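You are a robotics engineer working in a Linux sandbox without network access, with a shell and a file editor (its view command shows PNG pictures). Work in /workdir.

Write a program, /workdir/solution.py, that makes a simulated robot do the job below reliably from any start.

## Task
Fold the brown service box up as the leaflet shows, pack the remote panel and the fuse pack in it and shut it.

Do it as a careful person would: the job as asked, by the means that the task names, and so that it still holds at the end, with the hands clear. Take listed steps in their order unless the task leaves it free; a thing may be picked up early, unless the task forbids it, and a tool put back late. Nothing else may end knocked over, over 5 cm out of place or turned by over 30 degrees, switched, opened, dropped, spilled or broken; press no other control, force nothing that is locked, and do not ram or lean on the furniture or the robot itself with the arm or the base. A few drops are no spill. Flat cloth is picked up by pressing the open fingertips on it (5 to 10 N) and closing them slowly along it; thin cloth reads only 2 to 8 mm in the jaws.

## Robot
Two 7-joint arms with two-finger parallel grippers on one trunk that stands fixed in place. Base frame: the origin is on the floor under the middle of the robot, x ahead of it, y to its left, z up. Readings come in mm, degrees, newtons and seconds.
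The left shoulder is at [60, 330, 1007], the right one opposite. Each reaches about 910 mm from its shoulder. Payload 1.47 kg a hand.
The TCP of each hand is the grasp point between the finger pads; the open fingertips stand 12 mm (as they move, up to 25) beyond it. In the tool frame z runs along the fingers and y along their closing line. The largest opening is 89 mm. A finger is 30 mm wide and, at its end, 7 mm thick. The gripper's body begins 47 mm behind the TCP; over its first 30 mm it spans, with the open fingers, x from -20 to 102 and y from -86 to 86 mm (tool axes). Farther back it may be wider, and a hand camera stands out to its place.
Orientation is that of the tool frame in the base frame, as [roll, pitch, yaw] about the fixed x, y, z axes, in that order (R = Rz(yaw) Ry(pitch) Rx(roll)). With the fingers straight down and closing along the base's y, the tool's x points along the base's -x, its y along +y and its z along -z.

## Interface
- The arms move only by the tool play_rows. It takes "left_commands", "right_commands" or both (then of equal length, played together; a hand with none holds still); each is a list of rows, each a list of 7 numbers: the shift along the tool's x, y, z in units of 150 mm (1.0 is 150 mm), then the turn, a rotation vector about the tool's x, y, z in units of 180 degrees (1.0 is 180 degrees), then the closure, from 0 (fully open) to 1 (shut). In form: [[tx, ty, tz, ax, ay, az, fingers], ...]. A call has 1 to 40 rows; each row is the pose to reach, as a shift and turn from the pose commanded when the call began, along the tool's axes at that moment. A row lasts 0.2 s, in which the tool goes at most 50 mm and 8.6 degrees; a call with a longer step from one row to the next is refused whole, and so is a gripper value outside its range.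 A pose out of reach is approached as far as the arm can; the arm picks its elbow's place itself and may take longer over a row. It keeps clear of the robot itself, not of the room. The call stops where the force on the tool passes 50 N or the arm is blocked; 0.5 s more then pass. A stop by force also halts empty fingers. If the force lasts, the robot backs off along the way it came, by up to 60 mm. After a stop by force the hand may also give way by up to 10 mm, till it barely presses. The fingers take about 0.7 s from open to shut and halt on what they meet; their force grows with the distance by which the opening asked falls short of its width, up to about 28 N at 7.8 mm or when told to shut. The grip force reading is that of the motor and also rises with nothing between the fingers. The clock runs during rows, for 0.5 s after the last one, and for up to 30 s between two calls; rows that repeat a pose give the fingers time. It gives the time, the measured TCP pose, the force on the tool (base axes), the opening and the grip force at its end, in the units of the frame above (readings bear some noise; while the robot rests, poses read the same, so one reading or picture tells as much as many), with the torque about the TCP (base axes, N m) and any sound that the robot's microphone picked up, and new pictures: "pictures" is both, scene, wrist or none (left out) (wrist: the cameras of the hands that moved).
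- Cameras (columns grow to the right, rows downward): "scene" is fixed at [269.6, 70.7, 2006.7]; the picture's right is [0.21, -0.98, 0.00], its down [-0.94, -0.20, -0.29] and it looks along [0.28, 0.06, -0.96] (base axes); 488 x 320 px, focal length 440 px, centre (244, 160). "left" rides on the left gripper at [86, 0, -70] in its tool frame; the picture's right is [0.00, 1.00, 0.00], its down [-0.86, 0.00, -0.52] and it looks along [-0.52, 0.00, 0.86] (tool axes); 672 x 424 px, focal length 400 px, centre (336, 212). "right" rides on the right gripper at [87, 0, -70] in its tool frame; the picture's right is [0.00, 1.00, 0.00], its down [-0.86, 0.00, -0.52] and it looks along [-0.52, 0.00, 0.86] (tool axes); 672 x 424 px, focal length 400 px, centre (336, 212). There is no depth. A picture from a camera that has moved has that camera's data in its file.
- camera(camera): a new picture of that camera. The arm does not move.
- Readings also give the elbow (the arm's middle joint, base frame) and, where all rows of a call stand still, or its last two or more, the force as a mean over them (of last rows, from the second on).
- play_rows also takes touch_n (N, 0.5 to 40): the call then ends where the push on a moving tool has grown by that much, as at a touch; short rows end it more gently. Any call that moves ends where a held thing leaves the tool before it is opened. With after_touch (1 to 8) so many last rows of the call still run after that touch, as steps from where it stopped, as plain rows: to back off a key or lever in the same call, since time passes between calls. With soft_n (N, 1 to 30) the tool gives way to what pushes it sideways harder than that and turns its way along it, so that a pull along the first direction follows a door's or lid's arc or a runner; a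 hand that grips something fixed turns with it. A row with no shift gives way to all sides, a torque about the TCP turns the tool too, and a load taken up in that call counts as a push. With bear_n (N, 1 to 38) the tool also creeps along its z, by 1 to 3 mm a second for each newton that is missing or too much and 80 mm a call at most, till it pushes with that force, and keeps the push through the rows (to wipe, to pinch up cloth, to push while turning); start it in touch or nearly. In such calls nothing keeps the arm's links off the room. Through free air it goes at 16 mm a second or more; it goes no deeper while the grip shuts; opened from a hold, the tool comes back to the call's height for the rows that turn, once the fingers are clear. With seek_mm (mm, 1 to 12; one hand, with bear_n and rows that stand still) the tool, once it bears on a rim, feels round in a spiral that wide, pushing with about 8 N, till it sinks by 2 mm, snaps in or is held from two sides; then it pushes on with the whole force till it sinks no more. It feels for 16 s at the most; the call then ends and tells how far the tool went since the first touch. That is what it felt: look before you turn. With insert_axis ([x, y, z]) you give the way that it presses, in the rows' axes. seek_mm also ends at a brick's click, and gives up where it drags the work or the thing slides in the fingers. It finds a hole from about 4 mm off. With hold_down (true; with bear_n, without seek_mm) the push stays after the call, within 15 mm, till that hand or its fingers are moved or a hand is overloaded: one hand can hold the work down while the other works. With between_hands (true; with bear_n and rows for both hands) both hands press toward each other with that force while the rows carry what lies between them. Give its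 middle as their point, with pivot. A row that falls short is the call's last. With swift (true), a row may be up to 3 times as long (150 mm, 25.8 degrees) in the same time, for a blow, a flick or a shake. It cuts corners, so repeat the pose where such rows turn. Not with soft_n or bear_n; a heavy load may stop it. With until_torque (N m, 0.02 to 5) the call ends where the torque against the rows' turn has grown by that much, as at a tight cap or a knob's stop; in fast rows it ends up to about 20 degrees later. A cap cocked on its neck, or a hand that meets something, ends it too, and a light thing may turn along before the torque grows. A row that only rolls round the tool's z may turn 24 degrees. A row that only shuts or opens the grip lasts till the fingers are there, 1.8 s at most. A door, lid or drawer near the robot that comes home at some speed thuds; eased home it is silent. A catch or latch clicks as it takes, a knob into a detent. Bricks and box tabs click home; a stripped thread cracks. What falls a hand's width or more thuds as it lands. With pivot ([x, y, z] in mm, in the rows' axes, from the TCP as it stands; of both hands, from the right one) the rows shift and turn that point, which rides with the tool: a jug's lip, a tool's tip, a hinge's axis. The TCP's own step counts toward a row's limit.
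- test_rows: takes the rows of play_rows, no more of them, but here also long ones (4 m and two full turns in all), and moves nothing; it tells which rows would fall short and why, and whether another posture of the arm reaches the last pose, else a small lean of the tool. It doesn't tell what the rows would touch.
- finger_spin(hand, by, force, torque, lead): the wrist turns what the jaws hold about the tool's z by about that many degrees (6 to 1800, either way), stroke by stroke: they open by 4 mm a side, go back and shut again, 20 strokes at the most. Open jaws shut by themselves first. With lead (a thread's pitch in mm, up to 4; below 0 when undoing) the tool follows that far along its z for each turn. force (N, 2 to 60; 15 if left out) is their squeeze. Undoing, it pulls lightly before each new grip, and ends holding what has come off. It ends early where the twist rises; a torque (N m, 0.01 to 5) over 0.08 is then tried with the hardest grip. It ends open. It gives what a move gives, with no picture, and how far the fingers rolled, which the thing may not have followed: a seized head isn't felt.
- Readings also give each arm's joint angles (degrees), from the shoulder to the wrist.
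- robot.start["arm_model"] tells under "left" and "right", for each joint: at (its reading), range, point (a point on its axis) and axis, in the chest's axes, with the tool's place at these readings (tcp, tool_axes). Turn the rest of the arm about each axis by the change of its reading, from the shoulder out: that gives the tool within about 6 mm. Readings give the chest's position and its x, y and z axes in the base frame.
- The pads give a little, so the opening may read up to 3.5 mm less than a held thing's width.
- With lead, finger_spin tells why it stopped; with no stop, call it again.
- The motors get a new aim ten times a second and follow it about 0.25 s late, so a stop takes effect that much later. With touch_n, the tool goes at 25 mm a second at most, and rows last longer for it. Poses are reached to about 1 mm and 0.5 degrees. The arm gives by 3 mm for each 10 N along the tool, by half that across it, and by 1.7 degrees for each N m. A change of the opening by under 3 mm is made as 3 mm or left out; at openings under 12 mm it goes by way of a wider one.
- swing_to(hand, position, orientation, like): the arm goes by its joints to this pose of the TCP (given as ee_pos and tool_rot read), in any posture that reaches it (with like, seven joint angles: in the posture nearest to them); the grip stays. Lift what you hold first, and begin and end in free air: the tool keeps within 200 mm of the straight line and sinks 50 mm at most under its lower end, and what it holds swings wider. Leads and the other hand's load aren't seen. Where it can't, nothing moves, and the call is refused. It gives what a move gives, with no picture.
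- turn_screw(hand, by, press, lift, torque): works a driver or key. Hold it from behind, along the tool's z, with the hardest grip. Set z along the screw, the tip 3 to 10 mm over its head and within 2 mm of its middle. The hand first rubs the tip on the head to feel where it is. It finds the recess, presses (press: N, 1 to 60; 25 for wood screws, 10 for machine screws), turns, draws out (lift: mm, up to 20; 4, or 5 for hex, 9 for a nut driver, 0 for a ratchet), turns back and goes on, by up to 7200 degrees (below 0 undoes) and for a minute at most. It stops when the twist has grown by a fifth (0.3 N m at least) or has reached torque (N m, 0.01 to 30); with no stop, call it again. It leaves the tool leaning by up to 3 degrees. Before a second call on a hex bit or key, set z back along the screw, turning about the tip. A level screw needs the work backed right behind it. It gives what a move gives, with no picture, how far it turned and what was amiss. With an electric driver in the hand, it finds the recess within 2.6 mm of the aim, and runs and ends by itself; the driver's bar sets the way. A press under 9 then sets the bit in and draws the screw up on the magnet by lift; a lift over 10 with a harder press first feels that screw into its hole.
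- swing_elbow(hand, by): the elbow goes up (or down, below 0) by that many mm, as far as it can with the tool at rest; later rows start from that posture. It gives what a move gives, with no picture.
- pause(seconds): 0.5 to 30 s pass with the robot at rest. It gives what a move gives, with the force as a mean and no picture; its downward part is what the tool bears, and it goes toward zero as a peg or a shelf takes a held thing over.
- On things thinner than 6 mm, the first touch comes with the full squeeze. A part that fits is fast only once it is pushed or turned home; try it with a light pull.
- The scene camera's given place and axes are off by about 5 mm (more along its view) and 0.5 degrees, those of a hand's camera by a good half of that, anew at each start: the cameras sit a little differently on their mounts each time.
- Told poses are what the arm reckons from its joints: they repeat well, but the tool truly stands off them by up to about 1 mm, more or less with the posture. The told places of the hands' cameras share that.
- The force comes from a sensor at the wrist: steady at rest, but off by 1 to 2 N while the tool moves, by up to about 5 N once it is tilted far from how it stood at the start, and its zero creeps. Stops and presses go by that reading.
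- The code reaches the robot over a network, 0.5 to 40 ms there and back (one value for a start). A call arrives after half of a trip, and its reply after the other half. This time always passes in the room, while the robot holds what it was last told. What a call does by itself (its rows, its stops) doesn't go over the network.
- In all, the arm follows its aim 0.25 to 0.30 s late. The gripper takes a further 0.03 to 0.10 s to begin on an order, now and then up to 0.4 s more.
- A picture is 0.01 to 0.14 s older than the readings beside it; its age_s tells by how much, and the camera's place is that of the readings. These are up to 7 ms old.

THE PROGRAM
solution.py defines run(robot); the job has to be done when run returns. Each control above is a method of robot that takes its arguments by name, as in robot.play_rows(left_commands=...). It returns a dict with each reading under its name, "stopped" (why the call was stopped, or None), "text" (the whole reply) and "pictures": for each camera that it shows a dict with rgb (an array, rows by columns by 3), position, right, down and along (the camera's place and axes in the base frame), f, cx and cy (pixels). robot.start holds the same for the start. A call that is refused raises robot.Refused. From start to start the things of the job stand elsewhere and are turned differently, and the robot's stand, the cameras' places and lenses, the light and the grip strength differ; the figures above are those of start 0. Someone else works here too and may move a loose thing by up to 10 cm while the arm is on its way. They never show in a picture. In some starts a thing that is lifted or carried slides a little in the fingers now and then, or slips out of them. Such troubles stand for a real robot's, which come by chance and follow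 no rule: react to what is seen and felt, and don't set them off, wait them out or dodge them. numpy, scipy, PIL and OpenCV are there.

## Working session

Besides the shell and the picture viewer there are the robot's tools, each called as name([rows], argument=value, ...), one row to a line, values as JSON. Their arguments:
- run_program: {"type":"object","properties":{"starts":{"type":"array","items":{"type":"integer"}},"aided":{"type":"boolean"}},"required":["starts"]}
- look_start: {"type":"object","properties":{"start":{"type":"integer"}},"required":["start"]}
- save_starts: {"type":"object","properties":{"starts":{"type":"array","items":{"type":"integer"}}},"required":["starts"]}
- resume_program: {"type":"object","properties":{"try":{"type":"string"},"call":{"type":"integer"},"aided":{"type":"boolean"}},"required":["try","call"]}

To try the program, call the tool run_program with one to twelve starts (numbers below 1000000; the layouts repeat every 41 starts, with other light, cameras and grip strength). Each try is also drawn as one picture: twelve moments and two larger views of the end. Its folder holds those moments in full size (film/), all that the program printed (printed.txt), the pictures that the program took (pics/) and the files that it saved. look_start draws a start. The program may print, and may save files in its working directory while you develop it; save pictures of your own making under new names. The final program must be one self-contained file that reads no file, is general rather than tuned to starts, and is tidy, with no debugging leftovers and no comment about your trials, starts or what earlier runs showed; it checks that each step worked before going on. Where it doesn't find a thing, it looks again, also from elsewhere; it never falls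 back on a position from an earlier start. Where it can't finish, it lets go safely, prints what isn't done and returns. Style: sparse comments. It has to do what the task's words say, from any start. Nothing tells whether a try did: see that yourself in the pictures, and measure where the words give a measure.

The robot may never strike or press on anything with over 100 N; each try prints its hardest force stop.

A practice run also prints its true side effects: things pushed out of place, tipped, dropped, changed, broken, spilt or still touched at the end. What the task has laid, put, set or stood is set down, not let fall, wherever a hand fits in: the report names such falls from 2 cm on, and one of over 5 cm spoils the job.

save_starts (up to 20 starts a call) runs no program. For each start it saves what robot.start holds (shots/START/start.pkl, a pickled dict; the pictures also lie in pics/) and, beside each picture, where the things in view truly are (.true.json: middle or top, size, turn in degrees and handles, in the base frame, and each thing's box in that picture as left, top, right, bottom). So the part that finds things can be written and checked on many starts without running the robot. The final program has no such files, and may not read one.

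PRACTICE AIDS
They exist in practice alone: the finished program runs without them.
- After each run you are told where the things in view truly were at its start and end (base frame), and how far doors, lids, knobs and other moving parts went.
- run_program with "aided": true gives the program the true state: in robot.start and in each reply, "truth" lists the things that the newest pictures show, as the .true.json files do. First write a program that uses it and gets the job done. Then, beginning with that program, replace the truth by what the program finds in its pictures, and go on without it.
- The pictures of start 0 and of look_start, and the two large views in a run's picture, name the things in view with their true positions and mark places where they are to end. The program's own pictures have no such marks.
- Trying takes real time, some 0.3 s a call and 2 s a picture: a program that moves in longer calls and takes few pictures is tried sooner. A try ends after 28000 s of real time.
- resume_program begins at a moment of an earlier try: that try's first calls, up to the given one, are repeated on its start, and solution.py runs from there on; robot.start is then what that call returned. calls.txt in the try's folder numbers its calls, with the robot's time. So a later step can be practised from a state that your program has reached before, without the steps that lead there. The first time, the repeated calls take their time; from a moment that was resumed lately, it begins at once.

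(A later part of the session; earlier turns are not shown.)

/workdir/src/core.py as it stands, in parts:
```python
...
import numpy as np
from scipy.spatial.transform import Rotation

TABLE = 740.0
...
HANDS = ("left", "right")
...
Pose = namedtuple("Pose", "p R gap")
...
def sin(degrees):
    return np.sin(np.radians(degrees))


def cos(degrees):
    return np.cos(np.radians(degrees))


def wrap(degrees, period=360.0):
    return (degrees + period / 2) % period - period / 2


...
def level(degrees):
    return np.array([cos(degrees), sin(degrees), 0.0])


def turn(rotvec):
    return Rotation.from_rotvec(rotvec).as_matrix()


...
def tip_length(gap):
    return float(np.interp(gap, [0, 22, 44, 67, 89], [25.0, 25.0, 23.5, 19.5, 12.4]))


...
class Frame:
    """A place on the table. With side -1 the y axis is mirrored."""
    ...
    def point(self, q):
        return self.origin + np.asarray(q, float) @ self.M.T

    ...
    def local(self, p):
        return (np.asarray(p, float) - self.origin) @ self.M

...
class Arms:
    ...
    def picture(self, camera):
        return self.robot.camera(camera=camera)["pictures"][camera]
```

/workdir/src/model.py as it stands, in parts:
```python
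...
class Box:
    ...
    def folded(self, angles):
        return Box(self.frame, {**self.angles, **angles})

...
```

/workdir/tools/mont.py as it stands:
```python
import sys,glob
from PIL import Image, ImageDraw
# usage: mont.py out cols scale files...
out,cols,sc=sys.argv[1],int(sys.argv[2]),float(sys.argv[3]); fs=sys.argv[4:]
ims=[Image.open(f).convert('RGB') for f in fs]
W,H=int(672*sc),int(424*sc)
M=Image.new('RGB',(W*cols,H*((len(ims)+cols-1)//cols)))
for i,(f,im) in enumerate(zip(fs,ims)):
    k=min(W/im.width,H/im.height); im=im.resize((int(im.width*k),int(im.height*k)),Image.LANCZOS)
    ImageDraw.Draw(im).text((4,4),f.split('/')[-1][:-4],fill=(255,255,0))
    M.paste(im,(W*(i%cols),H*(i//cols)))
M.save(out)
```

run_program(starts=[34,9,2], aided=true)

```text
start 34: the program ran to its end; ended at 7 s after 5 calls; force stops 0; side effects: none; picture: runs/015_start34/film.png
truly, at the start (base frame, mm): brown service box middle [606.0, 359.0, 741.0], turned 1.0 degrees; remote panel middle [745.0, 83.0, 751.0], turned -38.0 degrees; brown service box inside top [606.0, 360.0, 743.0], turned 1.0 degrees; fuse pack middle [618.0, 53.0, 752.0], turned -25.0 degrees; brown service box left back ear middle [498.0, 462.0, 741.0], turned to 0.0 degrees (shut 90.0, open 0.0); brown service box left side middle [500.0, 357.0, 741.0], turned to -0.0 degrees (shut 90.0, open 0.0); brown service box back wall middle [604.0, 465.0, 741.0], turned to -0.0 degrees (shut 90.0, open 0.0); brown service box left lid wing middle [506.0, 567.0, 741.0], turned to 0.0 degrees (shut 90.0, open 0.0); brown service box left front ear middle [502.0, 249.0, 741.0], turned to -0.0 degrees (shut 90.0, open 0.0); brown service box lid middle [602.0, 566.0, 741.0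], turned to 0.0 degrees (shut 90.0, open 0.0); brown service box front wall middle [608.0, 252.0, 741.0], turned to -0.0 degrees (shut 90.0, open 0.0); brown service box right back ear middle [710.0, 466.0, 741.0], turned to 0.0 degrees (shut 90.0, open 0.0); brown service box wall top middle [609.0, 225.0, 741.0], turned to -0.0 degrees (shut 90.0, open 0.0); brown service box right side middle [712.0, 361.0, 741.0], turned to -0.0 degrees (shut 90.0, open 0.0); brown service box lid flap middle [600.0, 662.0, 741.0], turned to 0.0 degrees (shut 90.0, open 0.0); brown service box right lid wing middle [698.0, 571.0, 741.0], turned to 0.0 degrees (shut 90.0, open 0.0)
truly, at the end (base frame, mm): brown service box middle [606.0, 359.0, 741.0], turned 1.0 degrees; remote panel middle [745.0, 83.0, 751.0], turned -38.0 degrees; brown service box inside top [606.0, 360.0, 743.0], turned 1.0 degrees; fuse pack middle [618.0, 53.0, 752.0], turned -25.0 degrees; brown service box left side middle [500.0, 357.0, 741.0], turned to -0.0 degrees (shut 90.0, open 0.0); brown service box left front ear middle [502.0, 249.0, 741.0], turned to -0.0 degrees (shut 90.0, open 0.0); brown service box front wall middle [608.0, 252.0, 741.0], turned to -0.0 degrees (shut 90.0, open 0.0); brown service box left back ear middle [498.0, 462.0, 741.0], turned to 0.0 degrees (shut 90.0, open 0.0); brown service box wall top middle [609.0, 225.0, 741.0], turned to -0.0 degrees (shut 90.0, open 0.0); brown service box back wall middle [604.0, 465.0, 741.0], turned to -0.0 degrees (shut 90.0, open 0.0); brown service box inner wall middle [609.0, 197.0, 741.0], turned to 0.0 degrees (shut 90.0, open 0.0)
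truly, parts that move: brown service box left back ear turns from 90 (shut) to 0 (open) degrees: 0 at the start, 0 to 0 on the way, 0 at the end; brown service box left side turns from 90 (shut) to 0 (open) degrees: -0 at the start, -0 to -0 on the way, -0 at the end; brown service box back wall turns from 90 (shut) to 0 (open) degrees: -0 at the start, -0 to -0 on the way, -0 at the end; brown service box left lid wing turns from 90 (shut) to 0 (open) degrees: 0 at the start, 0 to 0 on the way, 0 at the end; brown service box left front ear turns from 90 (shut) to 0 (open) degrees: -0 at the start, -0 to -0 on the way, -0 at the end; brown service box lid turns from 90 (shut) to 0 (open) degrees: 0 at the start, 0 to 0 on the way, 0 at the end; brown service box front wall turns from 90 (shut) to 0 (open) degrees: -0 at the start, -0 to -0 on the way, -0 at the end; brown service box right back ear turns from 90 (shut) to 0 (open) degrees: 0 at the start, 0 to 0 on the way, 0 at the end

start 9: the program ran to its end; ended at 8 s after 5 calls; force stops 0; side effects: none; picture: runs/015_start9/film.png
truly, at the start (base frame, mm): brown service box middle [636.0, 322.0, 741.0], turned -173.0 degrees; remote panel middle [482.0, -133.0, 751.0], turned 160.0 degrees; brown service box inside top [636.0, 321.0, 743.0], turned -173.0 degrees; fuse pack middle [615.0, -83.0, 752.0], turned -35.0 degrees; brown service box right side middle [530.0, 310.0, 741.0], turned to -0.0 degrees (shut 90.0, open 0.0); brown service box right front ear middle [518.0, 417.0, 741.0], turned to -0.0 degrees (shut 90.0, open 0.0); brown service box right back ear middle [543.0, 205.0, 741.0], turned to 0.0 degrees (shut 90.0, open 0.0); brown service box front wall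 middle [624.0, 428.0, 741.0], turned to -0.0 degrees (shut 90.0, open 0.0); brown service box back wall middle [648.0, 217.0, 741.0], turned to -0.0 degrees (shut 90.0, open 0.0); brown service box wall top middle [620.0, 456.0, 741.0], turned to -0.0 degrees (shut 90.0, open 0.0); brown service box inner wall middle [617.0, 483.0, 741.0], turned to 0.0 degrees (shut 90.0, open 0.0); brown service box right lid wing middle [564.0, 102.0, 741.0], turned to 0.0 degrees (shut 90.0, open 0.0); brown service box lid flap middle [670.0, 21.0, 741.0], turned to 0.0 degrees (shut 90.0, open 0.0); brown service box left side middle [741.0, 334.0, 741.0], turned to -0.0 degrees (shut 90.0, open 0.0); brown service box lid middle [659.0, 116.0, 741.0], turned to 0.0 degrees (shut 90.0, open 0.0); brown service box left front ear middle [729.0, 441.0, 741.0], turned to -0.0 degrees (shut 90.0, open 0.0)
truly, at the end (base frame, mm): brown service box middle [636.0, 322.0, 741.0], turned -173.0 degrees; remote panel middle [482.0, -133.0, 751.0], turned 160.0 degrees; brown service box inside top [636.0, 321.0, 743.0], turned -173.0 degrees; fuse pack middle [615.0, -83.0, 752.0], turned -35.0 degrees; brown service box right side middle [530.0, 310.0, 741.0], turned to -0.0 degrees (shut 90.0, open 0.0); brown service box right front ear middle [518.0, 417.0, 741.0], turned to -0.0 degrees (shut 90.0, open 0.0); brown service box right back ear middle [543.0, 205.0, 741.0], turned to 0.0 degrees (shut 90.0, open 0.0); brown service box front wall middle [624.0, 428.0, 741.0], turned to -0.0 degrees (shut 90.0, open 0.0); brown service box wall top middle [620.0, 456.0, 741.0], turned to -0.0 degrees (shut 90.0, open 0.0)
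truly, parts that move: brown service box right side turns from 90 (shut) to 0 (open) degrees: -0 at the start, -0 to -0 on the way, -0 at the end; brown service box right front ear turns from 90 (shut) to 0 (open) degrees: -0 at the start, -0 to -0 on the way, -0 at the end; brown service box right back ear turns from 90 (shut) to 0 (open) degrees: 0 at the start, 0 to 0 on the way, 0 at the end; brown service box front wall turns from 90 (shut) to 0 (open) degrees: -0 at the start, -0 to -0 on the way, -0 at the end; brown service box back wall turns from 90 (shut) to 0 (open) degrees: -0 at the start, -0 to -0 on the way, -0 at the end; brown service box wall top turns from 90 (shut) to 0 (open) degrees: -0 at the start, -0 to -0 on the way, -0 at the end; brown service box inner wall turns from 90 (shut) to 0 (open) degrees: 0 at the start, 0 to 0 on the way, 0 at the end; brown service box right lid wing turns from 90 (shut) to 0 (open) degrees: 0 at the start, 0 to 0 on the way, 0 at the end

start 2: the program ran to its end; ended at 8 s after 5 calls; force stops 0; side effects: none; picture: runs/015_start2/film.png
truly, at the start (base frame, mm): brown service box middle [571.0, 145.0, 741.0], turned 124.0 degrees; remote panel middle [496.0, -325.0, 751.0], turned -48.0 degrees; brown service box inside top [570.0, 144.0, 743.0], turned 124.0 degrees; fuse pack middle [651.0, -345.0, 752.0], turned 171.0 degrees; brown service box back wall middle [483.0, 86.0, 741.0], turned to -0.0 degrees (shut 90.0, open 0.0); brown service box right back ear middle [425.0, 174.0, 741.0], turned to 0.0 degrees (shut 90.0, open 0.0); brown service box lid middle [399.0, 30.0, 741.0], turned to -0.0 degrees (shut 90.0, open 0.0); brown service box right lid wing middle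 [343.0, 108.0, 741.0], turned to 0.0 degrees (shut 90.0, open 0.0); brown service box right side middle [512.0, 233.0, 741.0], turned to 0.0 degrees (shut 90.0, open 0.0); brown service box left back ear middle [542.0, -2.0, 741.0], turned to 0.0 degrees (shut 90.0, open 0.0); brown service box left lid wing middle [449.0, -52.0, 741.0], turned to 0.0 degrees (shut 90.0, open 0.0); brown service box lid flap middle [319.0, -24.0, 741.0], turned to -0.0 degrees (shut 90.0, open 0.0); brown service box left side middle [630.0, 56.0, 741.0], turned to -0.0 degrees (shut 90.0, open 0.0); brown service box front wall middle [660.0, 204.0, 741.0], turned to -0.0 degrees (shut 90.0, open 0.0); brown service box right front ear middle [602.0, 292.0, 741.0], turned to -0.0 degrees (shut 90.0, open 0.0); brown service box wall top middle [683.0, 219.0, 741.0], turned to -0.0 degrees (shut 90.0, open 0.0)
truly, at the end (base frame, mm): brown service box middle [571.0, 145.0, 741.0], turned 124.0 degrees; remote panel middle [496.0, -325.0, 751.0], turned -48.0 degrees; brown service box inside top [570.0, 144.0, 743.0], turned 124.0 degrees; fuse pack middle [651.0, -345.0, 752.0], turned 171.0 degrees; brown service box right side middle [512.0, 233.0, 741.0], turned to 0.0 degrees (shut 90.0, open 0.0); brown service box right front ear middle [602.0, 292.0, 741.0], turned to -0.0 degrees (shut 90.0, open 0.0); brown service box right back ear middle [425.0, 174.0, 741.0], turned to 0.0 degrees (shut 90.0, open 0.0)
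truly, parts that move: brown service box back wall turns from 90 (shut) to 0 (open) degrees: -0 at the start, -0 to -0 on the way, -0 at the end; brown service box right back ear turns from 90 (shut) to 0 (open) degrees: 0 at the start, 0 to 0 on the way, 0 at the end; brown service box lid turns from 90 (shut) to 0 (open) degrees: -0 at the start, -0 to -0 on the way, -0 at the end; brown service box right lid wing turns from 90 (shut) to 0 (open) degrees: 0 at the start, 0 to 0 on the way, 0 at the end; brown service box right side turns from 90 (shut) to 0 (open) degrees: 0 at the start, 0 to 0 on the way, 0 at the end; brown service box left back ear turns from 90 (shut) to 0 (open) degrees: 0 at the start, 0 to 0 on the way, 0 at the end; brown service box left lid wing turns from 90 (shut) to 0 (open) degrees: 0 at the start, 0 to 0 on the way, 0 at the end; brown service box lid flap turns from 90 (shut) to 0 (open) degrees: -0 at the start, -0 to -0 on the way, -0 at the end
```

```bash
cd /workdir && ls runs/015_start9 runs/015_start9/pics && python3 tools/mont.py /tmp/m.png 2 1 runs/015_start{9,2}/pics/*{left,right}.png >/dev/null; python3 tools/mont.py /tmp/m.png 2 1 runs/015_start9/pics/003_left.png runs/015_start9/pics/004_right.png runs/015_start2/pics/003_left.png runs/015_start2/pics/004_right.png; python3 -c "
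import pickle
o,h,t=pickle.load(open('runs/015_start9/survey.pkl','rb'))
print([x['name'][-12:] for x in t]); print([x for x in t if 'side' in x['name']][-1]); print(o['left'].keys())"; cat runs/015_start9/calls.txt | cut -c1-150
```

```text
runs/015_start9:
calls.txt
film
film.png
pics
printed.txt
solution.py
survey.pkl

runs/015_start9/pics:
000_left.json
000_left.png
000_right.json
000_right.png
000_scene.json
000_scene.png
004_left.json
004_left.png
005_right.json
005_right.png
006_scene.json
006_scene.png
[' service box', 'remote panel', 'e box inside', 'fuse pack', 'x right side', 'ht front ear', 'ght back ear', 'x front wall', 'box wall top']
{'name': 'brown service box right side', 'centre': [530.0, 310.0, 741.0], 'moves': 'turns', 'axis': [-0.11, 0.99, 0.0], 'pivot': [555.0, 313.0, 741.0], 'now': -0.0, 'shut_open': [90.0, 0.0]}
dict_keys(['position', 'right', 'down', 'along', 'f', 'cx', 'cy', 'age_s', 'rgb'])
1 3.9 s swing_to
2 7.9 s swing_to
3 7.9 s camera
4 7.9 s camera
5 7.9 s cameraTraceback (most recent call last):
  File "/workdir/tools/mont.py", line 5, in <module>
    ims=[Image.open(f).convert('RGB') for f in fs]
         ~~~~~~~~~~^^^
    fp = builtins.open(filename, "rb")
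FileNotFoundError: [Errno 2] No such file or directory: 'runs/015_start9/pics/003_left.png'
```

View /tmp/m.png

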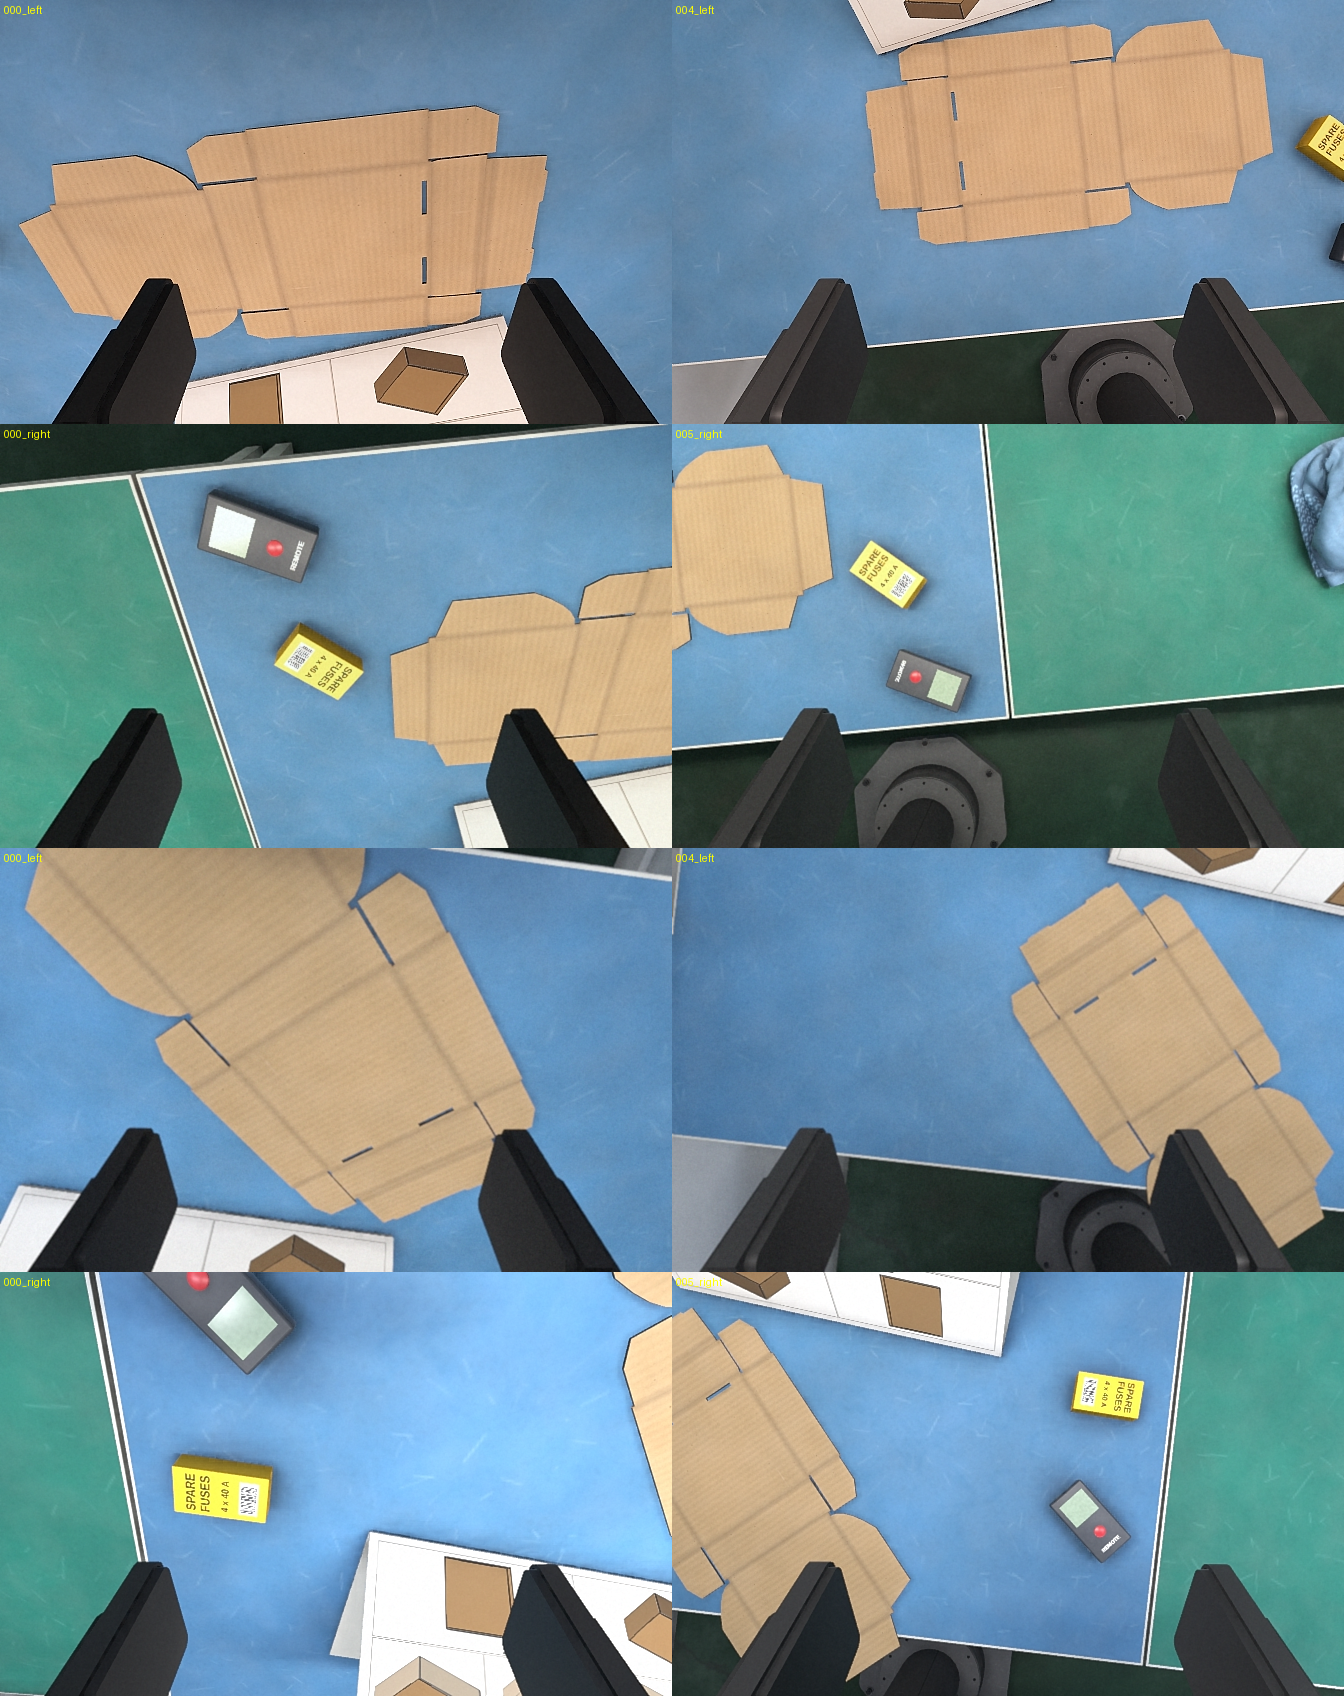

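```bash
cd /workdir && cat > /tmp/it.py <<'E'
import json,glob,numpy as np
out=[]
for n in range(41):
    T={}
    for f in glob.glob(f'shots/{n}/pics/*.true.json'):
        for t in json.load(open(f))['things']: T[t['name']]=t
    for k in ('remote panel','fuse pack'):
        if k not in T: out.append((999,n,k[0])); continue
        c=np.array(T[k]['centre'][:2]); a=np.radians(T[k]['yaw']+90); u=np.array([np.cos(a),np.sin(a)])
        d=c-[60,-330]; r=np.linalg.norm(d)
        best=min(np.linalg.norm(d+s*u*246*np.sin(np.radians(30))) for s in(1,-1))
        out.append((round(best),n,k[0],round(r),round(np.degrees(np.arccos(abs(u@d)/r))),int(c[1])))
    if all(k in T for k in('remote panel','fuse pack')):
        dd=np.linalg.norm(np.subtract(T['remote panel']['centre'],T['fuse pack']['centre']))
        if dd<135: print(n,round(dd),end='; ')
print(sorted(out,reverse=True)[:16])
E
python3 /tmp/it.py
```

```text
1 107; 4 127; 12 125; 17 116; 19 130; 23 115; 27 112; 33 129; 34 130; 40 118; [(999, 30, 'f'), (999, 11, 'f'), (762, 37, 'f', 783, 76, -244), (732, 29, 'f', 817, 43, -278), (714, 14, 'f', 785, 51, 125), (709, 13, 'r', 803, 37, -68), (697, 24, 'f', 711, 79, 64), (686, 34, 'r', 800, 21, 83), (674, 20, 'f', 783, 26, -35), (662, 27, 'r', 755, 37, 9), (660, 35, 'r', 768, 27, 93), (654, 30, 'r', 659, 82, -141), (654, 21, 'f', 677, 74, -130), (641, 22, 'f', 688, 63, -196), (641, 0, 'f', 703, 55, -59), (638, 4, 'r', 645, 81, -42)]
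```

```bash
cd /workdir && cat > src/see.py <<'E'
Item = namedtuple("Item", "name size")
ITEMS = (Item("remote panel", (96.0, 50.0, 22.0)), Item("fuse pack", (80.0, 46.0, 24.0)))


def disc(radius):
    return cv2.getStructuringElement(cv2.MORPH_ELLIPSE, (2 * radius + 1, 2 * radius + 1))


def grown(mask, radius):
    return cv2.dilate(mask.astype(np.uint8), disc(radius)) > 0


def opened(mask, radius):
    return cv2.morphologyEx(mask.astype(np.uint8), cv2.MORPH_OPEN, disc(radius)) > 0


def sample(image, pixels):
    pixels = np.clip(pixels, -9, 9999).astype(np.float32)
    return cv2.remap(image.astype(np.float32), pixels[..., 0], pixels[..., 1], cv2.INTER_LINEAR)


def painted(shape, polygons):
    mask = np.zeros(shape, np.uint8)
    for polygon in polygons:
        cv2.fillPoly(mask, [np.round(np.clip(polygon, -9999, 9999) * 8).astype(np.int32)], 1, shift=3)
    return mask > 0


def block(x, y, z):
    return np.array([(a, b, c) for a in x for b in y for c in z], float)


def hand_blocks(pose):
    """Boxes round the fingers, their links, the body, the camera and the wrist."""
    half, tip = pose.gap / 2, tip_length(pose.gap)
    blocks = [block((-19, 19), (s * (half - 4), s * (half + 18)), (tip - 45, tip + 4)) for s in (1, -1)]
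    blocks += [block((-22, 22), (s * (half - 4), s * (half + 45)), (tip - 60, tip - 35)) for s in (1, -1)]
    blocks += [block((-40, 40), (-60 - half, 60 + half), (-150, -25)), block((30, 115), (-32, 32), (-130, -50)),
               block((-65, 65), (-65, 65), (-300, -90))]
    return [pose.p + corners @ pose.R.T for corners in blocks]


class View:
    """A hand camera's picture. Its mount holds the shift and turn by which the camera sits off its told place."""

    def __init__(self, hand, picture, poses, mount):
        self.hand, self.mount = hand, mount
        self.told_place = np.array(picture["position"], float)
        self.told_axes = np.array([picture["right"], picture["down"], picture["along"]], float).T
        self.focal, self.centre = picture["f"], np.array([picture["cx"], picture["cy"]]) - 0.5
        self.rgb = cv2.GaussianBlur(picture["rgb"].astype(np.float32), (0, 0), 0.8)
        self.shape = self.rgb.shape[:2]
        self.light = self.rgb.max(axis=2)
        self.red, self.blue = (np.log((self.rgb[..., c] + 6) / (self.rgb[..., 1] + 6)) for c in (0, 2))
        blocks = [b for h, pose in poses.items() for b in hand_blocks(pose)[:4 if h == hand else None]]
        hulls = [cv2.convexHull(self.project(b).astype(np.float32))[:, 0] for b in blocks
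                 if ((b - self.told_place) @ self.told_axes[:, 2]).max() > 20]
        self.seen = ~painted(self.shape, hulls)
        self.card = (self.red > -0.07) & (self.blue < -0.1) & (self.blue > -0.52) & (self.light > 45) & self.seen
        self.table = (self.red < -0.2) & (self.light > 55) & self.seen

    def project(self, points):
        q = ((points - self.told_place) @ self.told_axes - self.mount[:3]) @ turn(np.radians(self.mount[3:]))
        return self.centre + self.focal * q[..., :2] / np.maximum(q[..., 2:], 10)

    def place(self):
        return self.told_place + self.told_axes @ self.mount[:3]

    def ground(self, pixels, z=TABLE):
        rays = np.concatenate([(pixels - self.centre) / self.focal, np.ones_like(pixels[..., :1])], axis=-1)
        rays = rays @ (self.told_axes @ turn(np.radians(self.mount[3:]))).T
        return self.place() + rays * (z - self.place()[2]) / np.minimum(rays[..., 2:], -0.05)

    def faces(self, box):
        """The corners of each panel's face that is turned towards the camera."""
        eye, placings, faces = box.frame.local(self.place()), box.placings(), []
        for name, panel in PANELS.items():
            R, shift = placings[name]
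            corners = np.c_[panel.outline, np.full(len(panel.outline), CARD / 2)] @ R.T + shift
            faces.append(corners + R[:, 2] * CARD / 2 * np.tanh((eye - corners[0]) @ R[:, 2] / 10))
        pixels = self.project(box.frame.point(np.vstack(faces)))
        return np.split(pixels, np.cumsum([len(face) for face in faces])[:-1])

    def outline(self, box):
        return painted(self.shape, self.faces(box))


class Plan:
    """A grid on the table top."""

    def __init__(self, cell):
        self.cell, self.corner = cell, np.array([150.0, -800.0])
        x, y = np.meshgrid(np.arange(150, 1050, cell), np.arange(-800, 900, cell))
        self.points = np.dstack([x, y, np.full(x.shape, TABLE)])

    def of(self, view, mask):
        return sample(mask, view.project(self.points)) > 0.5

    def at(self, values, points):
        return sample(values, (np.reshape(points, (1, -1, 3))[..., :2] - self.corner) / self.cell)[0]


def find_edge(views):
    """The table's front edge, as a frame whose x leads into the table."""
    plan, points = Plan(2), []
    for view in views:
        top = opened(plan.of(view, view.table), 4)
        floor = plan.of(view, view.seen & ~grown(view.card, 3) & ~view.table)
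        for row, first in enumerate(top.argmax(axis=1)):
            if first > 12 and floor[row, first - 12:first - 1].all():
                points.append(plan.points[row, first, :2])
    points = np.reshape(points, (-1, 2))
    best = np.zeros(len(points), bool)
    for yaw in np.arange(-25, 25, 0.25):
        depth = points @ level(yaw)[:2]
        near = np.abs(depth - depth[::5, None]) < 4
        best = max([best, *near], key=np.sum)
    if best.sum() < 40 or np.ptp(points[best, 1]) < 200:
        return None
    slope, x = np.polyfit(points[best, 1], points[best, 0], 1)
    rim = 5.0
    return Frame((x - rim, 0), -np.degrees(np.arctan(slope)))


def clearance(views, edge, box, ignore=0):
    """A function that tells how far points on the table are from anything but the box and lines up to a width."""
    plan = Plan(4)
    free = edge.local(plan.points)[..., 0] < 16
    for view in views:
        free |= plan.of(view, view.table | grown(view.outline(box), 3))
    blocked = opened(~free, ignore // 8) if ignore else ~free
    distance = cv2.distanceTransform((~blocked).astype(np.uint8), cv2.DIST_L2, 5) * plan.cell
    return lambda points: plan.at(distance, points)


def search_box(views, box, yaws):
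    """The place anywhere on the table where the box's outline best matches the card in the pictures."""
    plan, reach, best = Plan(6), 75, (-np.inf, box.frame)
    votes = [plan.of(v, v.card) * 2.0 - plan.of(v, v.seen) for v in views]
    for yaw in yaws:
        turned, score = Box(Frame(box.frame.origin, yaw, box.frame.side), box.angles), 0
        for view, vote in zip(views, votes):
            shadows = [(view.ground(face) - box.frame.origin)[:, :2] / plan.cell + reach for face in view.faces(turned)]
            shadow = painted((2 * reach + 1,) * 2, shadows)
            kernel = 1.5 * shadow - 0.5 * grown(shadow, 2)
            score = score + cv2.filter2D(vote.astype(np.float32), -1, kernel, borderType=cv2.BORDER_CONSTANT)
        if score.max() > best[0]:
            best = score.max(), Frame(plan.points.reshape(-1, 3)[score.argmax()], yaw, box.frame.side)
    return Box(best[1], box.angles)


def search_angle(views, box, name):
    def misfit(angle):
        trial = box.folded({name: angle})
        wrong = sum(np.count_nonzero((v.outline(trial) ^ v.card) & v.seen) for v in views)
        return wrong + 2 * abs(angle - box.angles[name])

    return box.folded({name: min(range(0, 140, 8), key=misfit)})


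class Border:
    """Points on the box's outline in one view, and where the card's border lies beside each of them."""

    def __init__(self, view, box, reach):
        self.view = view
        faces = view.faces(box)
        starts = np.cumsum([0] + [len(face) for face in faces])
        corners, rows = np.vstack(faces), []
        for start, face in zip(starts, faces):
            for i in range(len(face)):
                j = (i + 1) % len(face)
                length = np.linalg.norm(face[j] - face[i])
                rows += [(start + i, start + j, t / length) for t in np.arange(4, length - 3, 5)]
        first, second, share = np.reshape(rows, (-1, 3)).T
        self.first, self.second, self.share = first.astype(int), second.astype(int), share[:, None]
        points = self.points(box)
        normals = (corners[self.second] - corners[self.first])[:, ::-1] * (1, -1)
        normals /= np.linalg.norm(normals, axis=1, keepdims=True)

        def across(image, steps):
            return sample(image, points[:, None] + np.asarray(steps)[..., None] * normals[:, None])

        covered = painted(view.shape, faces)
        normals[across(covered, [3])[:, 0] > 0.5] *= -1
        usable = (across(covered, [3, 6, 9]).max(axis=1) < 0.5) & (across(covered, [-3, -5]).min(axis=1) > 0.5)
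        steps = np.arange(-reach - 3, reach + 4)
        card = across(view.card, steps)
        ends = sum(card[:, k:k + 2 * reach + 2] * (1 if k < 3 else -1) for k in range(6)) > 2.2
        nearest = np.where(ends, np.abs(steps[2:-3] + 0.5), np.inf).argmin(axis=1)
        fine = steps[2:-3][nearest, None] + 0.5 + np.linspace(-3.5, 3.5, 15)
        colours = across(view.rgb, fine)
        contrast = colours[:, 0] - colours[:, -1]
        inside = np.einsum("nsc,nc->ns", colours - colours[:, -1:], contrast) / ((contrast ** 2).sum(1)[:, None] + 1)
        offset = fine[:, 0] - 0.25 + 0.5 * np.clip(3 * inside - 1, 0, 1).sum(axis=1)
        self.visible = usable & (across(view.seen, [-4, 0, 4]).min(axis=1) > 0.5)
        self.found = self.visible & ends.any(axis=1) & (across(view.seen, fine).min(axis=1) > 0.5)
        self.normals, self.targets = normals, points + offset[:, None] * normals

    def points(self, box):
        corners = np.vstack(self.view.faces(box))
        return corners[self.first] * (1 - self.share) + corners[self.second] * self.share

    def errors(self, box):
        return ((self.points(box) - self.targets) * self.normals).sum(axis=1)[self.found]


def fit_box(views, box, creases=(), calibrate=False):
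    """Fits the box's outline to the pictures. Gives the box and the share of its outline that was found."""
    mounts = list({v.hand: v.mount for v in views}.values()) if calibrate else []
    guess = np.r_[box.frame.origin[:2], box.frame.yaw, [box.angles[c] for c in creases], np.zeros(6 * len(mounts))]
    spread = np.r_[50, 50, 20, [8] * len(creases), [1, 1, 1, 0.15, 0.15, 0.15] * len(mounts)]
    values = np.concatenate([guess[:3 + len(creases)], *mounts])

    def build(values):
        for mount, row in zip(mounts, values[3 + len(creases):].reshape(-1, 6)):
            mount[:] = row
        return Box(Frame(values[:2], values[2], box.frame.side), {**box.angles, **dict(zip(creases, values[3:]))})

    def errors(values):
        trial = build(values)
        return np.concatenate([border.errors(trial) for border in borders])

    for reach in (24, 16, 10, 6, 4, 3):
        borders = [Border(view, build(values), reach) for view in views]
        error = errors(values)
        slopes = np.column_stack([(errors(values + step) - error) / 0.05 for step in 0.05 * np.eye(len(values))])
        change = np.zeros(len(values))
        for _ in range(5):
            weighted = slopes.T / (1 + ((error + slopes @ change) * 4 / reach) ** 2)
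            change = np.linalg.solve(weighted @ slopes + np.diag(spread ** -2.0),
                                     (guess - values) / spread ** 2 - weighted @ error)
        values = values + change
    matched = np.count_nonzero(np.abs(errors(values)) < 2.5)
    return build(values), matched / max(sum(border.visible.sum() for border in borders), 80)


def find_item(views, item, edge):
    """The item's frame, x along its length, from the outline of a block of its size and colour."""
    length, width, height = item.size
    corners = block((-length / 2, length / 2), (-width / 2, width / 2), (0, height))
    directions = np.array([level(a)[:2] for a in range(0, 360, 10)]).T
    found = []
    for view in views:
        if item.name == "fuse pack":
            mask = mark = (view.blue < -0.55) & (view.red > -0.15) & (view.red < 0.45) & (view.light > 50)
        else:
            mark = (view.red > 0.5) & (view.blue > -0.3)
            mask = mark | ((view.red > -0.2) & (np.abs(view.blue - 0.05) < 0.15) & (view.light < 150))
        grid = np.dstack(np.meshgrid(np.arange(view.shape[1]), np.arange(view.shape[0]))).astype(float)
        over_table = edge.local(view.ground(grid))[..., 0] > 3
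        count, labels = cv2.connectedComponents(opened(mask & view.seen & over_table, 1).astype(np.uint8))
        hidden = grown(np.pad(~view.seen[1:-1, 1:-1], 1, constant_values=True), 2)
        for label in np.flatnonzero(np.bincount(labels[mark], minlength=count)[1:] > 15) + 1:
            blob = opened(binary_fill_holes(labels == label), 3)
            if blob.sum() < 300 or (blob & hidden).any():
                continue
            hull = cv2.convexHull(grid[blob].astype(np.float32))[:, 0]
            extent = (hull @ directions).max(axis=0) + 0.5
            centre, (along, across), yaw = cv2.minAreaRect(view.ground(hull, TABLE + height / 2)[:, :2].astype(np.float32))

            def errors(values):
                return (view.project(Frame(values, values[2]).point(corners)) @ directions).max(axis=0) - extent

            fit = least_squares(errors, [*centre, yaw if along > across else yaw + 90], loss="soft_l1")
            frame = Frame(fit.x, fit.x[2])
            scale = np.linalg.norm(frame.origin - view.place()) / view.focal
            if np.abs(fit.fun).mean() * scale < 4:
                found.append(((np.abs(fit.fun).mean() + 1) * scale, frame))
    return min(found, key=lambda pair: pair[0])[1] if found else None
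E
sed -i 's/^from scipy.spatial.transform import Rotation/from scipy.ndimage import binary_fill_holes\nfrom scipy.optimize import least_squares\nfrom scipy.spatial.transform import Rotation/' src/core.py
cat > tools/L.py <<'E'
import pickle,json,glob,time,sys,os
for _f in ('core','model','see'): exec(compile(open(f'/workdir/src/{_f}.py').read(),_f,'exec'))
np.set_printoptions(precision=1,suppress=True,linewidth=200)
def overlay(view,box=None,items=()):
    im=np.clip(view.rgb,0,255).astype('u1')[:,:,::-1].copy()
    im[~view.seen]=im[~view.seen]//2+np.array([40,0,40],'u1')
    if box:
        for f in view.faces(box): cv2.polylines(im,[np.round(np.clip(f,-9999,9999)*8).astype('i4')],True,(0,0,255),1,cv2.LINE_AA,3)
    for it,fr in items:
        l,w,h=it.size; c=np.array([(-l/2,-w/2,h),(l/2,-w/2,h),(l/2,w/2,h),(-l/2,w/2,h)])
        cv2.polylines(im,[np.round(view.project(fr.point(c))*8).astype('i4')],True,(0,255,0),1,cv2.LINE_AA,3)
    return im
def sheet(ims,cols,scale,out='/tmp/m.png'):
    ims=list(ims)+[ims[0]*0]*(-len(ims)%cols)
    M=np.vstack([np.hstack(ims[i:i+cols]) for i in range(0,len(ims),cols)])
    cv2.imwrite(out,cv2.resize(M,None,fx=scale,fy=scale,interpolation=cv2.INTER_AREA))
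E
cat > /tmp/t.py <<'E'
exec(open('/workdir/tools/L.py').read())
ims=[]
for n in (34,9,2):
    o,h,t=pickle.load(open(f'runs/015_start{n}/survey.pkl','rb')); T={x['name']:x for x in t}
    t0=time.time()
    V=[View(c,o[c],{k:Pose(*v) for k,v in h.items()},np.zeros(6)) for c in HANDS]
    e=find_edge(V); t1=time.time()
    b=search_box(V,Box(Frame((550,200),0)),range(0,360,5)); t2=time.time()
    b2,q=fit_box(V,b); t3=time.time()
    print(n,'edge',e.origin,round(e.yaw,1),'box',b.frame.origin,b.frame.yaw,b2.frame.origin,round(b2.frame.yaw,1),round(q,2),T['brown service box']['centre'])
    its=[(it,find_item(V,it,e)) for it in ITEMS]
    print([(f and (f.origin,round(f.yaw-90)),T[it.name]['centre'],T[it.name]['yaw']) for it,f in its],np.diff([t0,t1,t2,t3,time.time()]))
    ims+=[overlay(v,b2,[i for i in its if i[1]]) for v in V]
sheet(ims[:2],2,.8)
E
python3 /tmp/t.py
```

```text
34 edge [470.7   0.  740. ] 4.7 box [606. 358. 740.] 0 [606.5 355.5 740. ] 1.6 0.91 [606.0, 359.0, 741.0]
[(None, [745.0, 83.0, 751.0], -38.0), ((array([619.3,  54.9, 740. ]), -26), [618.0, 53.0, 752.0], -25.0)] [0.2 0.6 0.1 0.1]
9 edge [410.2   0.  740. ] 5.2 box [642. 322. 740.] 185 [638.8 320.5 740. ] 186.4 0.82 [636.0, 322.0, 741.0]
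[((array([ 482.1, -131.9,  740. ]), -21), [482.0, -133.0, 751.0], 160.0), (None, [615.0, -83.0, 752.0], -35.0)] [0.1 0.6 0.1 0.1]
2 edge [350.8   0.  740. ] -6.8 box [570. 148. 740.] 125 [571.6 151.4 740. ] 123.2 0.68 [571.0, 145.0, 741.0]
[((array([ 492.3, -331.1,  740. ]), -48), [496.0, -325.0, 751.0], -48.0), ((array([ 648.8, -352.5,  740. ]), -10), [651.0, -345.0, 752.0], 171.0)] [0.1 0.6 0.1 0.1]
```

View /tmp/m.png

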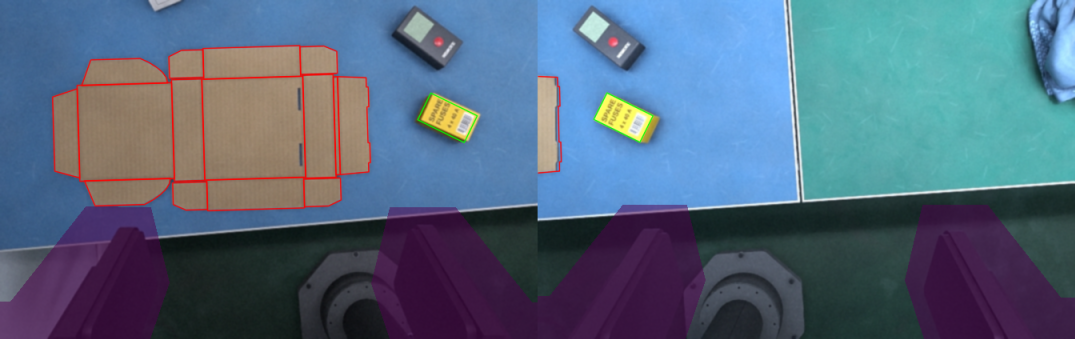

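```bash
cd /workdir && cat > /tmp/t2.py <<'E'
exec(open('/workdir/tools/L.py').read())
D=[]
for n in range(43):
    s=pickle.load(open(f'shots/{n}/start.pkl','rb'))
    poses={h:Pose(np.array(s[h+'_ee_pos']),Rotation.from_euler('xyz',s[h+'_tool_rot'],degrees=True).as_matrix(),89.) for h in HANDS}
    for h in HANDS:
        D.append((n,View(h,s['pictures'][h],poses,np.zeros(6)),{t['name']:t for t in json.load(open(f'shots/{n}/pics/000_{h}.true.json'))['things']}))
for n in (34,9,2):
    o,h,t=pickle.load(open(f'runs/015_start{n}/survey.pkl','rb'))
    D+=[(n,View(c,o[c],{k:Pose(*v) for k,v in h.items()},np.zeros(6)),{x['name']:x for x in t}) for c in HANDS]
crops=[];ok=0;S={0:[],1:[]};E=[]
for n,v,T in D:
    for k,it in enumerate(ITEMS):
        if it.name not in T: continue
        f=Frame(T[it.name]['centre'],T[it.name]['yaw']+90); l,w,h=it.size
        px=v.project(f.point(block((-l/2,l/2),(-w/2,w/2),(0,h)))); m=painted(v.shape,[cv2.convexHull(px.astype('f4'))[:,0]])
        if px.min()<10 or px[:,0].max()>662 or px[:,1].max()>414 or (grown(m,6)&~v.seen).any(): continue
        inn=~grown(~m,6)&((v.light<130) if k==0 else (v.blue<-.4)); ring=grown(m,22)&~grown(m,10)
        S[k].append([np.median(x[q]) for q in(inn,ring) for x in(v.red,v.blue,v.light/100)])
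        g=find_item([v],it,Frame((300,0),0))
        if g: ok+=1; E.append([np.linalg.norm(g.origin-f.origin),abs(wrap(g.yaw-f.yaw,180))]); continue
        c=px.mean(0).astype(int); im=np.pad(v.rgb.astype('u1')[:,:,::-1],((80,80),(80,80),(0,0))); crops.append(im[c[1]:c[1]+160,c[0]:c[0]+160].copy()); print(n,v.hand,k,np.round(S[k][-1],2).tolist())
np.set_printoptions(precision=2)
print(ok,len(crops),np.max(E,0))
for k in S: print(np.percentile(S[k],[0,50,100],axis=0))
if crops: sheet(crops[:16],8,.8)
E
python3 /tmp/t2.py
```

```text
3 right 0 [-0.029999999329447746, 0.009999999776482582, 1.2599999904632568, -0.3400000035762787, 0.20999999344348907, 2.0]
4 right 0 [-0.019999999552965164, 0.07000000029802322, 1.0299999713897705, -0.36000001430511475, 0.23999999463558197, 1.850000023841858]
6 right 0 [-0.05000000074505806, 0.09000000357627869, 0.8999999761581421, -0.38999998569488525, 0.2800000011920929, 1.6299999952316284]
12 right 1 [0.10999999940395355, -0.9900000095367432, 2.200000047683716, -0.33000001311302185, 0.23999999463558197, 1.7799999713897705]
19 right 1 [0.05000000074505806, -0.7799999713897705, 2.299999952316284, -0.3700000047683716, 0.1899999976158142, 2.0799999237060547]
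33 right 0 [-0.019999999552965164, 0.05000000074505806, 1.059999942779541, -0.3700000047683716, 0.23999999463558197, 1.8200000524520874]
9 right 1 [0.019999999552965164, -0.5299999713897705, 2.440000057220459, -0.30000001192092896, 0.18000000715255737, 1.9299999475479126]
45 7 [11.07  3.95]
[[-0.08 -0.03  0.82 -0.4   0.18  1.29]
 [-0.01  0.03  1.07 -0.34  0.23  1.73]
 [ 0.01  0.1   1.26 -0.31  0.29  2.  ]]
[[ 0.01 -1.29  1.94 -0.43  0.18  1.28]
 [ 0.12 -1.    2.32 -0.36  0.24  1.77]
 [ 0.23 -0.53  2.52 -0.3   0.33  2.21]]
```

```bash
cd /workdir && python3 - <<'E'
s=open('src/see.py').read()
s=s.replace("(self.blue > -0.52)","(self.blue > -0.45)")
s=s.replace("(view.blue < -0.55) & (view.red > -0.15)","(view.blue < -0.45) & (view.red > -0.15)")
s=s.replace("""            mask = mark | ((view.red > -0.2) & (np.abs(view.blue - 0.05) < 0.15) & (view.light < 150))""",
"""            red, light = (np.median(c[view.table]) if view.table.any() else 0 for c in (view.red, view.light))
            mask = mark | ((view.red > red + 0.17) & (view.blue > -0.1) & (view.light < 0.9 * light))""")
open('src/see.py','w').write(s)
E
sed -i 's/print(n,v.hand,k,np.round(S\[k\]\[-1\],2).tolist())/print(n,v.hand,k,end="; ")/; /^for k in S/d' /tmp/t2.py; python3 /tmp/t2.py
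```

```text
4 right 0; 19 right 1; 9 right 1; 49 3 [9.05 3.37]
```

View /tmp/m.png

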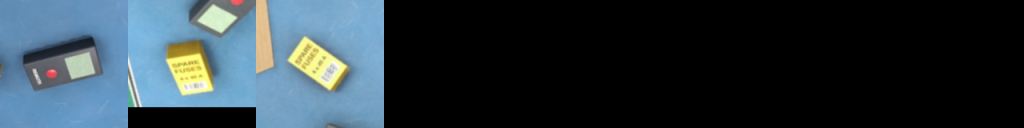

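```bash
cd /workdir && python3 - <<'E'
s=open('src/see.py').read()
a=s.index('def find_item')
s=s[:a]+'''def item_masks(view, item):
    """The pixels that have the item's colour, and those among them that tell it from other things."""
    red, light = (np.median(c[view.table]) if view.table.any() else 0 for c in (view.red, view.light))
    foreign = (view.red > red + 0.17) & view.seen
    if item.name == "fuse pack":
        yellow = foreign & (view.blue < -0.45) & (view.red < 0.45) & (view.light > 50)
        return grown(opened(yellow, 1), 3) & ~view.card & foreign | yellow, yellow
    button = foreign & (view.red > 0.5) & (view.blue > -0.3)
    dark = (view.blue > -0.1) & (view.light < 0.9 * light)
    return (button | dark) & opened(foreign & ~opened(view.card, 2), 4), button


def find_item(views, item, edge):
    """The item's frame, x along its length, from the outline of a block of its size and colour."""
    length, width, height = item.size
    corners = block((-length / 2, length / 2), (-width / 2, width / 2), (0, height))
    directions = np.array([level(a)[:2] for a in range(0, 360, 10)]).T
    found = []
    for view in views:
        mask, mark = item_masks(view, item)
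        grid = np.dstack(np.meshgrid(np.arange(view.shape[1]), np.arange(view.shape[0]))).astype(np.float32)
        mask &= edge.local(view.ground(grid))[..., 0] > 3
        count, labels = cv2.connectedComponents(mask.astype(np.uint8))
        hidden = grown(np.pad(~view.seen[1:-1, 1:-1], 1, constant_values=True), 2)
        for label in np.flatnonzero(np.bincount(labels[mark], minlength=count)[1:] > 15) + 1:
            blob = labels == label
            if blob.sum() < 300 or (blob & hidden).any():
                continue
            hull = cv2.convexHull(grid[blob])[:, 0]
            extent = (hull @ directions).max(axis=0)
            footprint = view.ground(hull, TABLE + height / 2)[:, :2].astype(np.float32)
            centre, (along, across), yaw = cv2.minAreaRect(footprint)

            def errors(values):
                return (view.project(Frame(values, values[2]).point(corners)) @ directions).max(axis=0) - extent

            fit = min((least_squares(errors, [*centre, yaw + extra], loss="soft_l1") for extra in (0, 90)),
                      key=lambda fit: fit.cost)
            frame = Frame(fit.x, fit.x[2])
            scale = np.linalg.norm(frame.origin - view.place()) / view.focal
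            if np.abs(fit.fun).mean() * scale < 4.5:
                found.append(((np.abs(fit.fun).mean() + 1) * scale, frame))
    return min(found, key=lambda pair: pair[0])[1] if found else None
'''
s=s.replace("centre, (along, across), yaw","centre, _, yaw")
open('src/see.py','w').write(s)
E
python3 /tmp/t2.py
```

```text
4 right 0; 12 right 0; 50 2 [10.06  5.09]
```

```bash
cd /workdir && cat >> /tmp/t2.py <<'E'
ims=[]
for n,v,T in D:
    if n in(4,12) and v.hand=='right':
        m,k=item_masks(v,ITEMS[0]); im=overlay(v); im[m]=im[m]//2+np.array([0,120,0],'u1'); ims.append(im)
sheet(ims,2,.7); print(np.sort(np.array(E)[:,1])[-8:])
E
python3 /tmp/t2.py
```

```text
4 right 0; 12 right 0; 50 2 [10.06  5.09]
[1.47 1.5  1.62 1.74 2.81 3.5  3.69 5.09]
```

View /tmp/m.png

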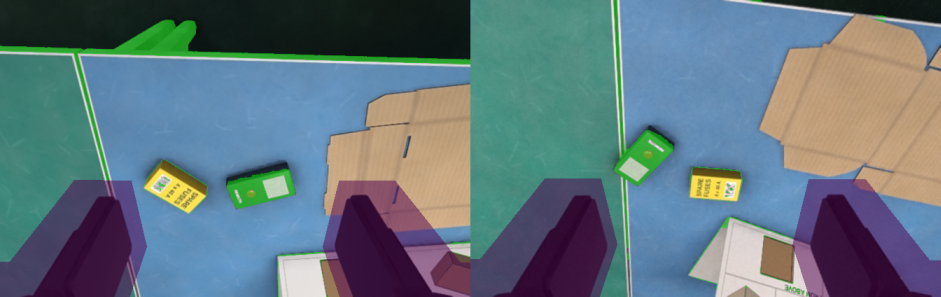

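```bash
cd /workdir && python3 - <<'E'
s=open('src/see.py').read()
s=s.replace("""    foreign = (view.red > red + 0.17) & view.seen
""","""    foreign = ((view.red > red + 0.17) | (view.light < 0.45 * light)) & view.seen
""")
s=s.replace("""    return (button | dark) & opened(foreign & ~opened(view.card, 2), 4), button
""","""    seam = int(np.clip(11 * view.focal / (view.place()[2] - TABLE), 6, 20))
    return (button | dark) & foreign & grown(opened(foreign & ~opened(view.card, 2), seam), seam // 3), button
""")
open('src/see.py','w').write(s)
E
python3 /tmp/t2.py
```

```text
37 right 0; 40 right 0; 50 2 [8.49 3.08]
[1.27 1.33 1.47 1.47 1.62 1.71 2.52 3.08]
```

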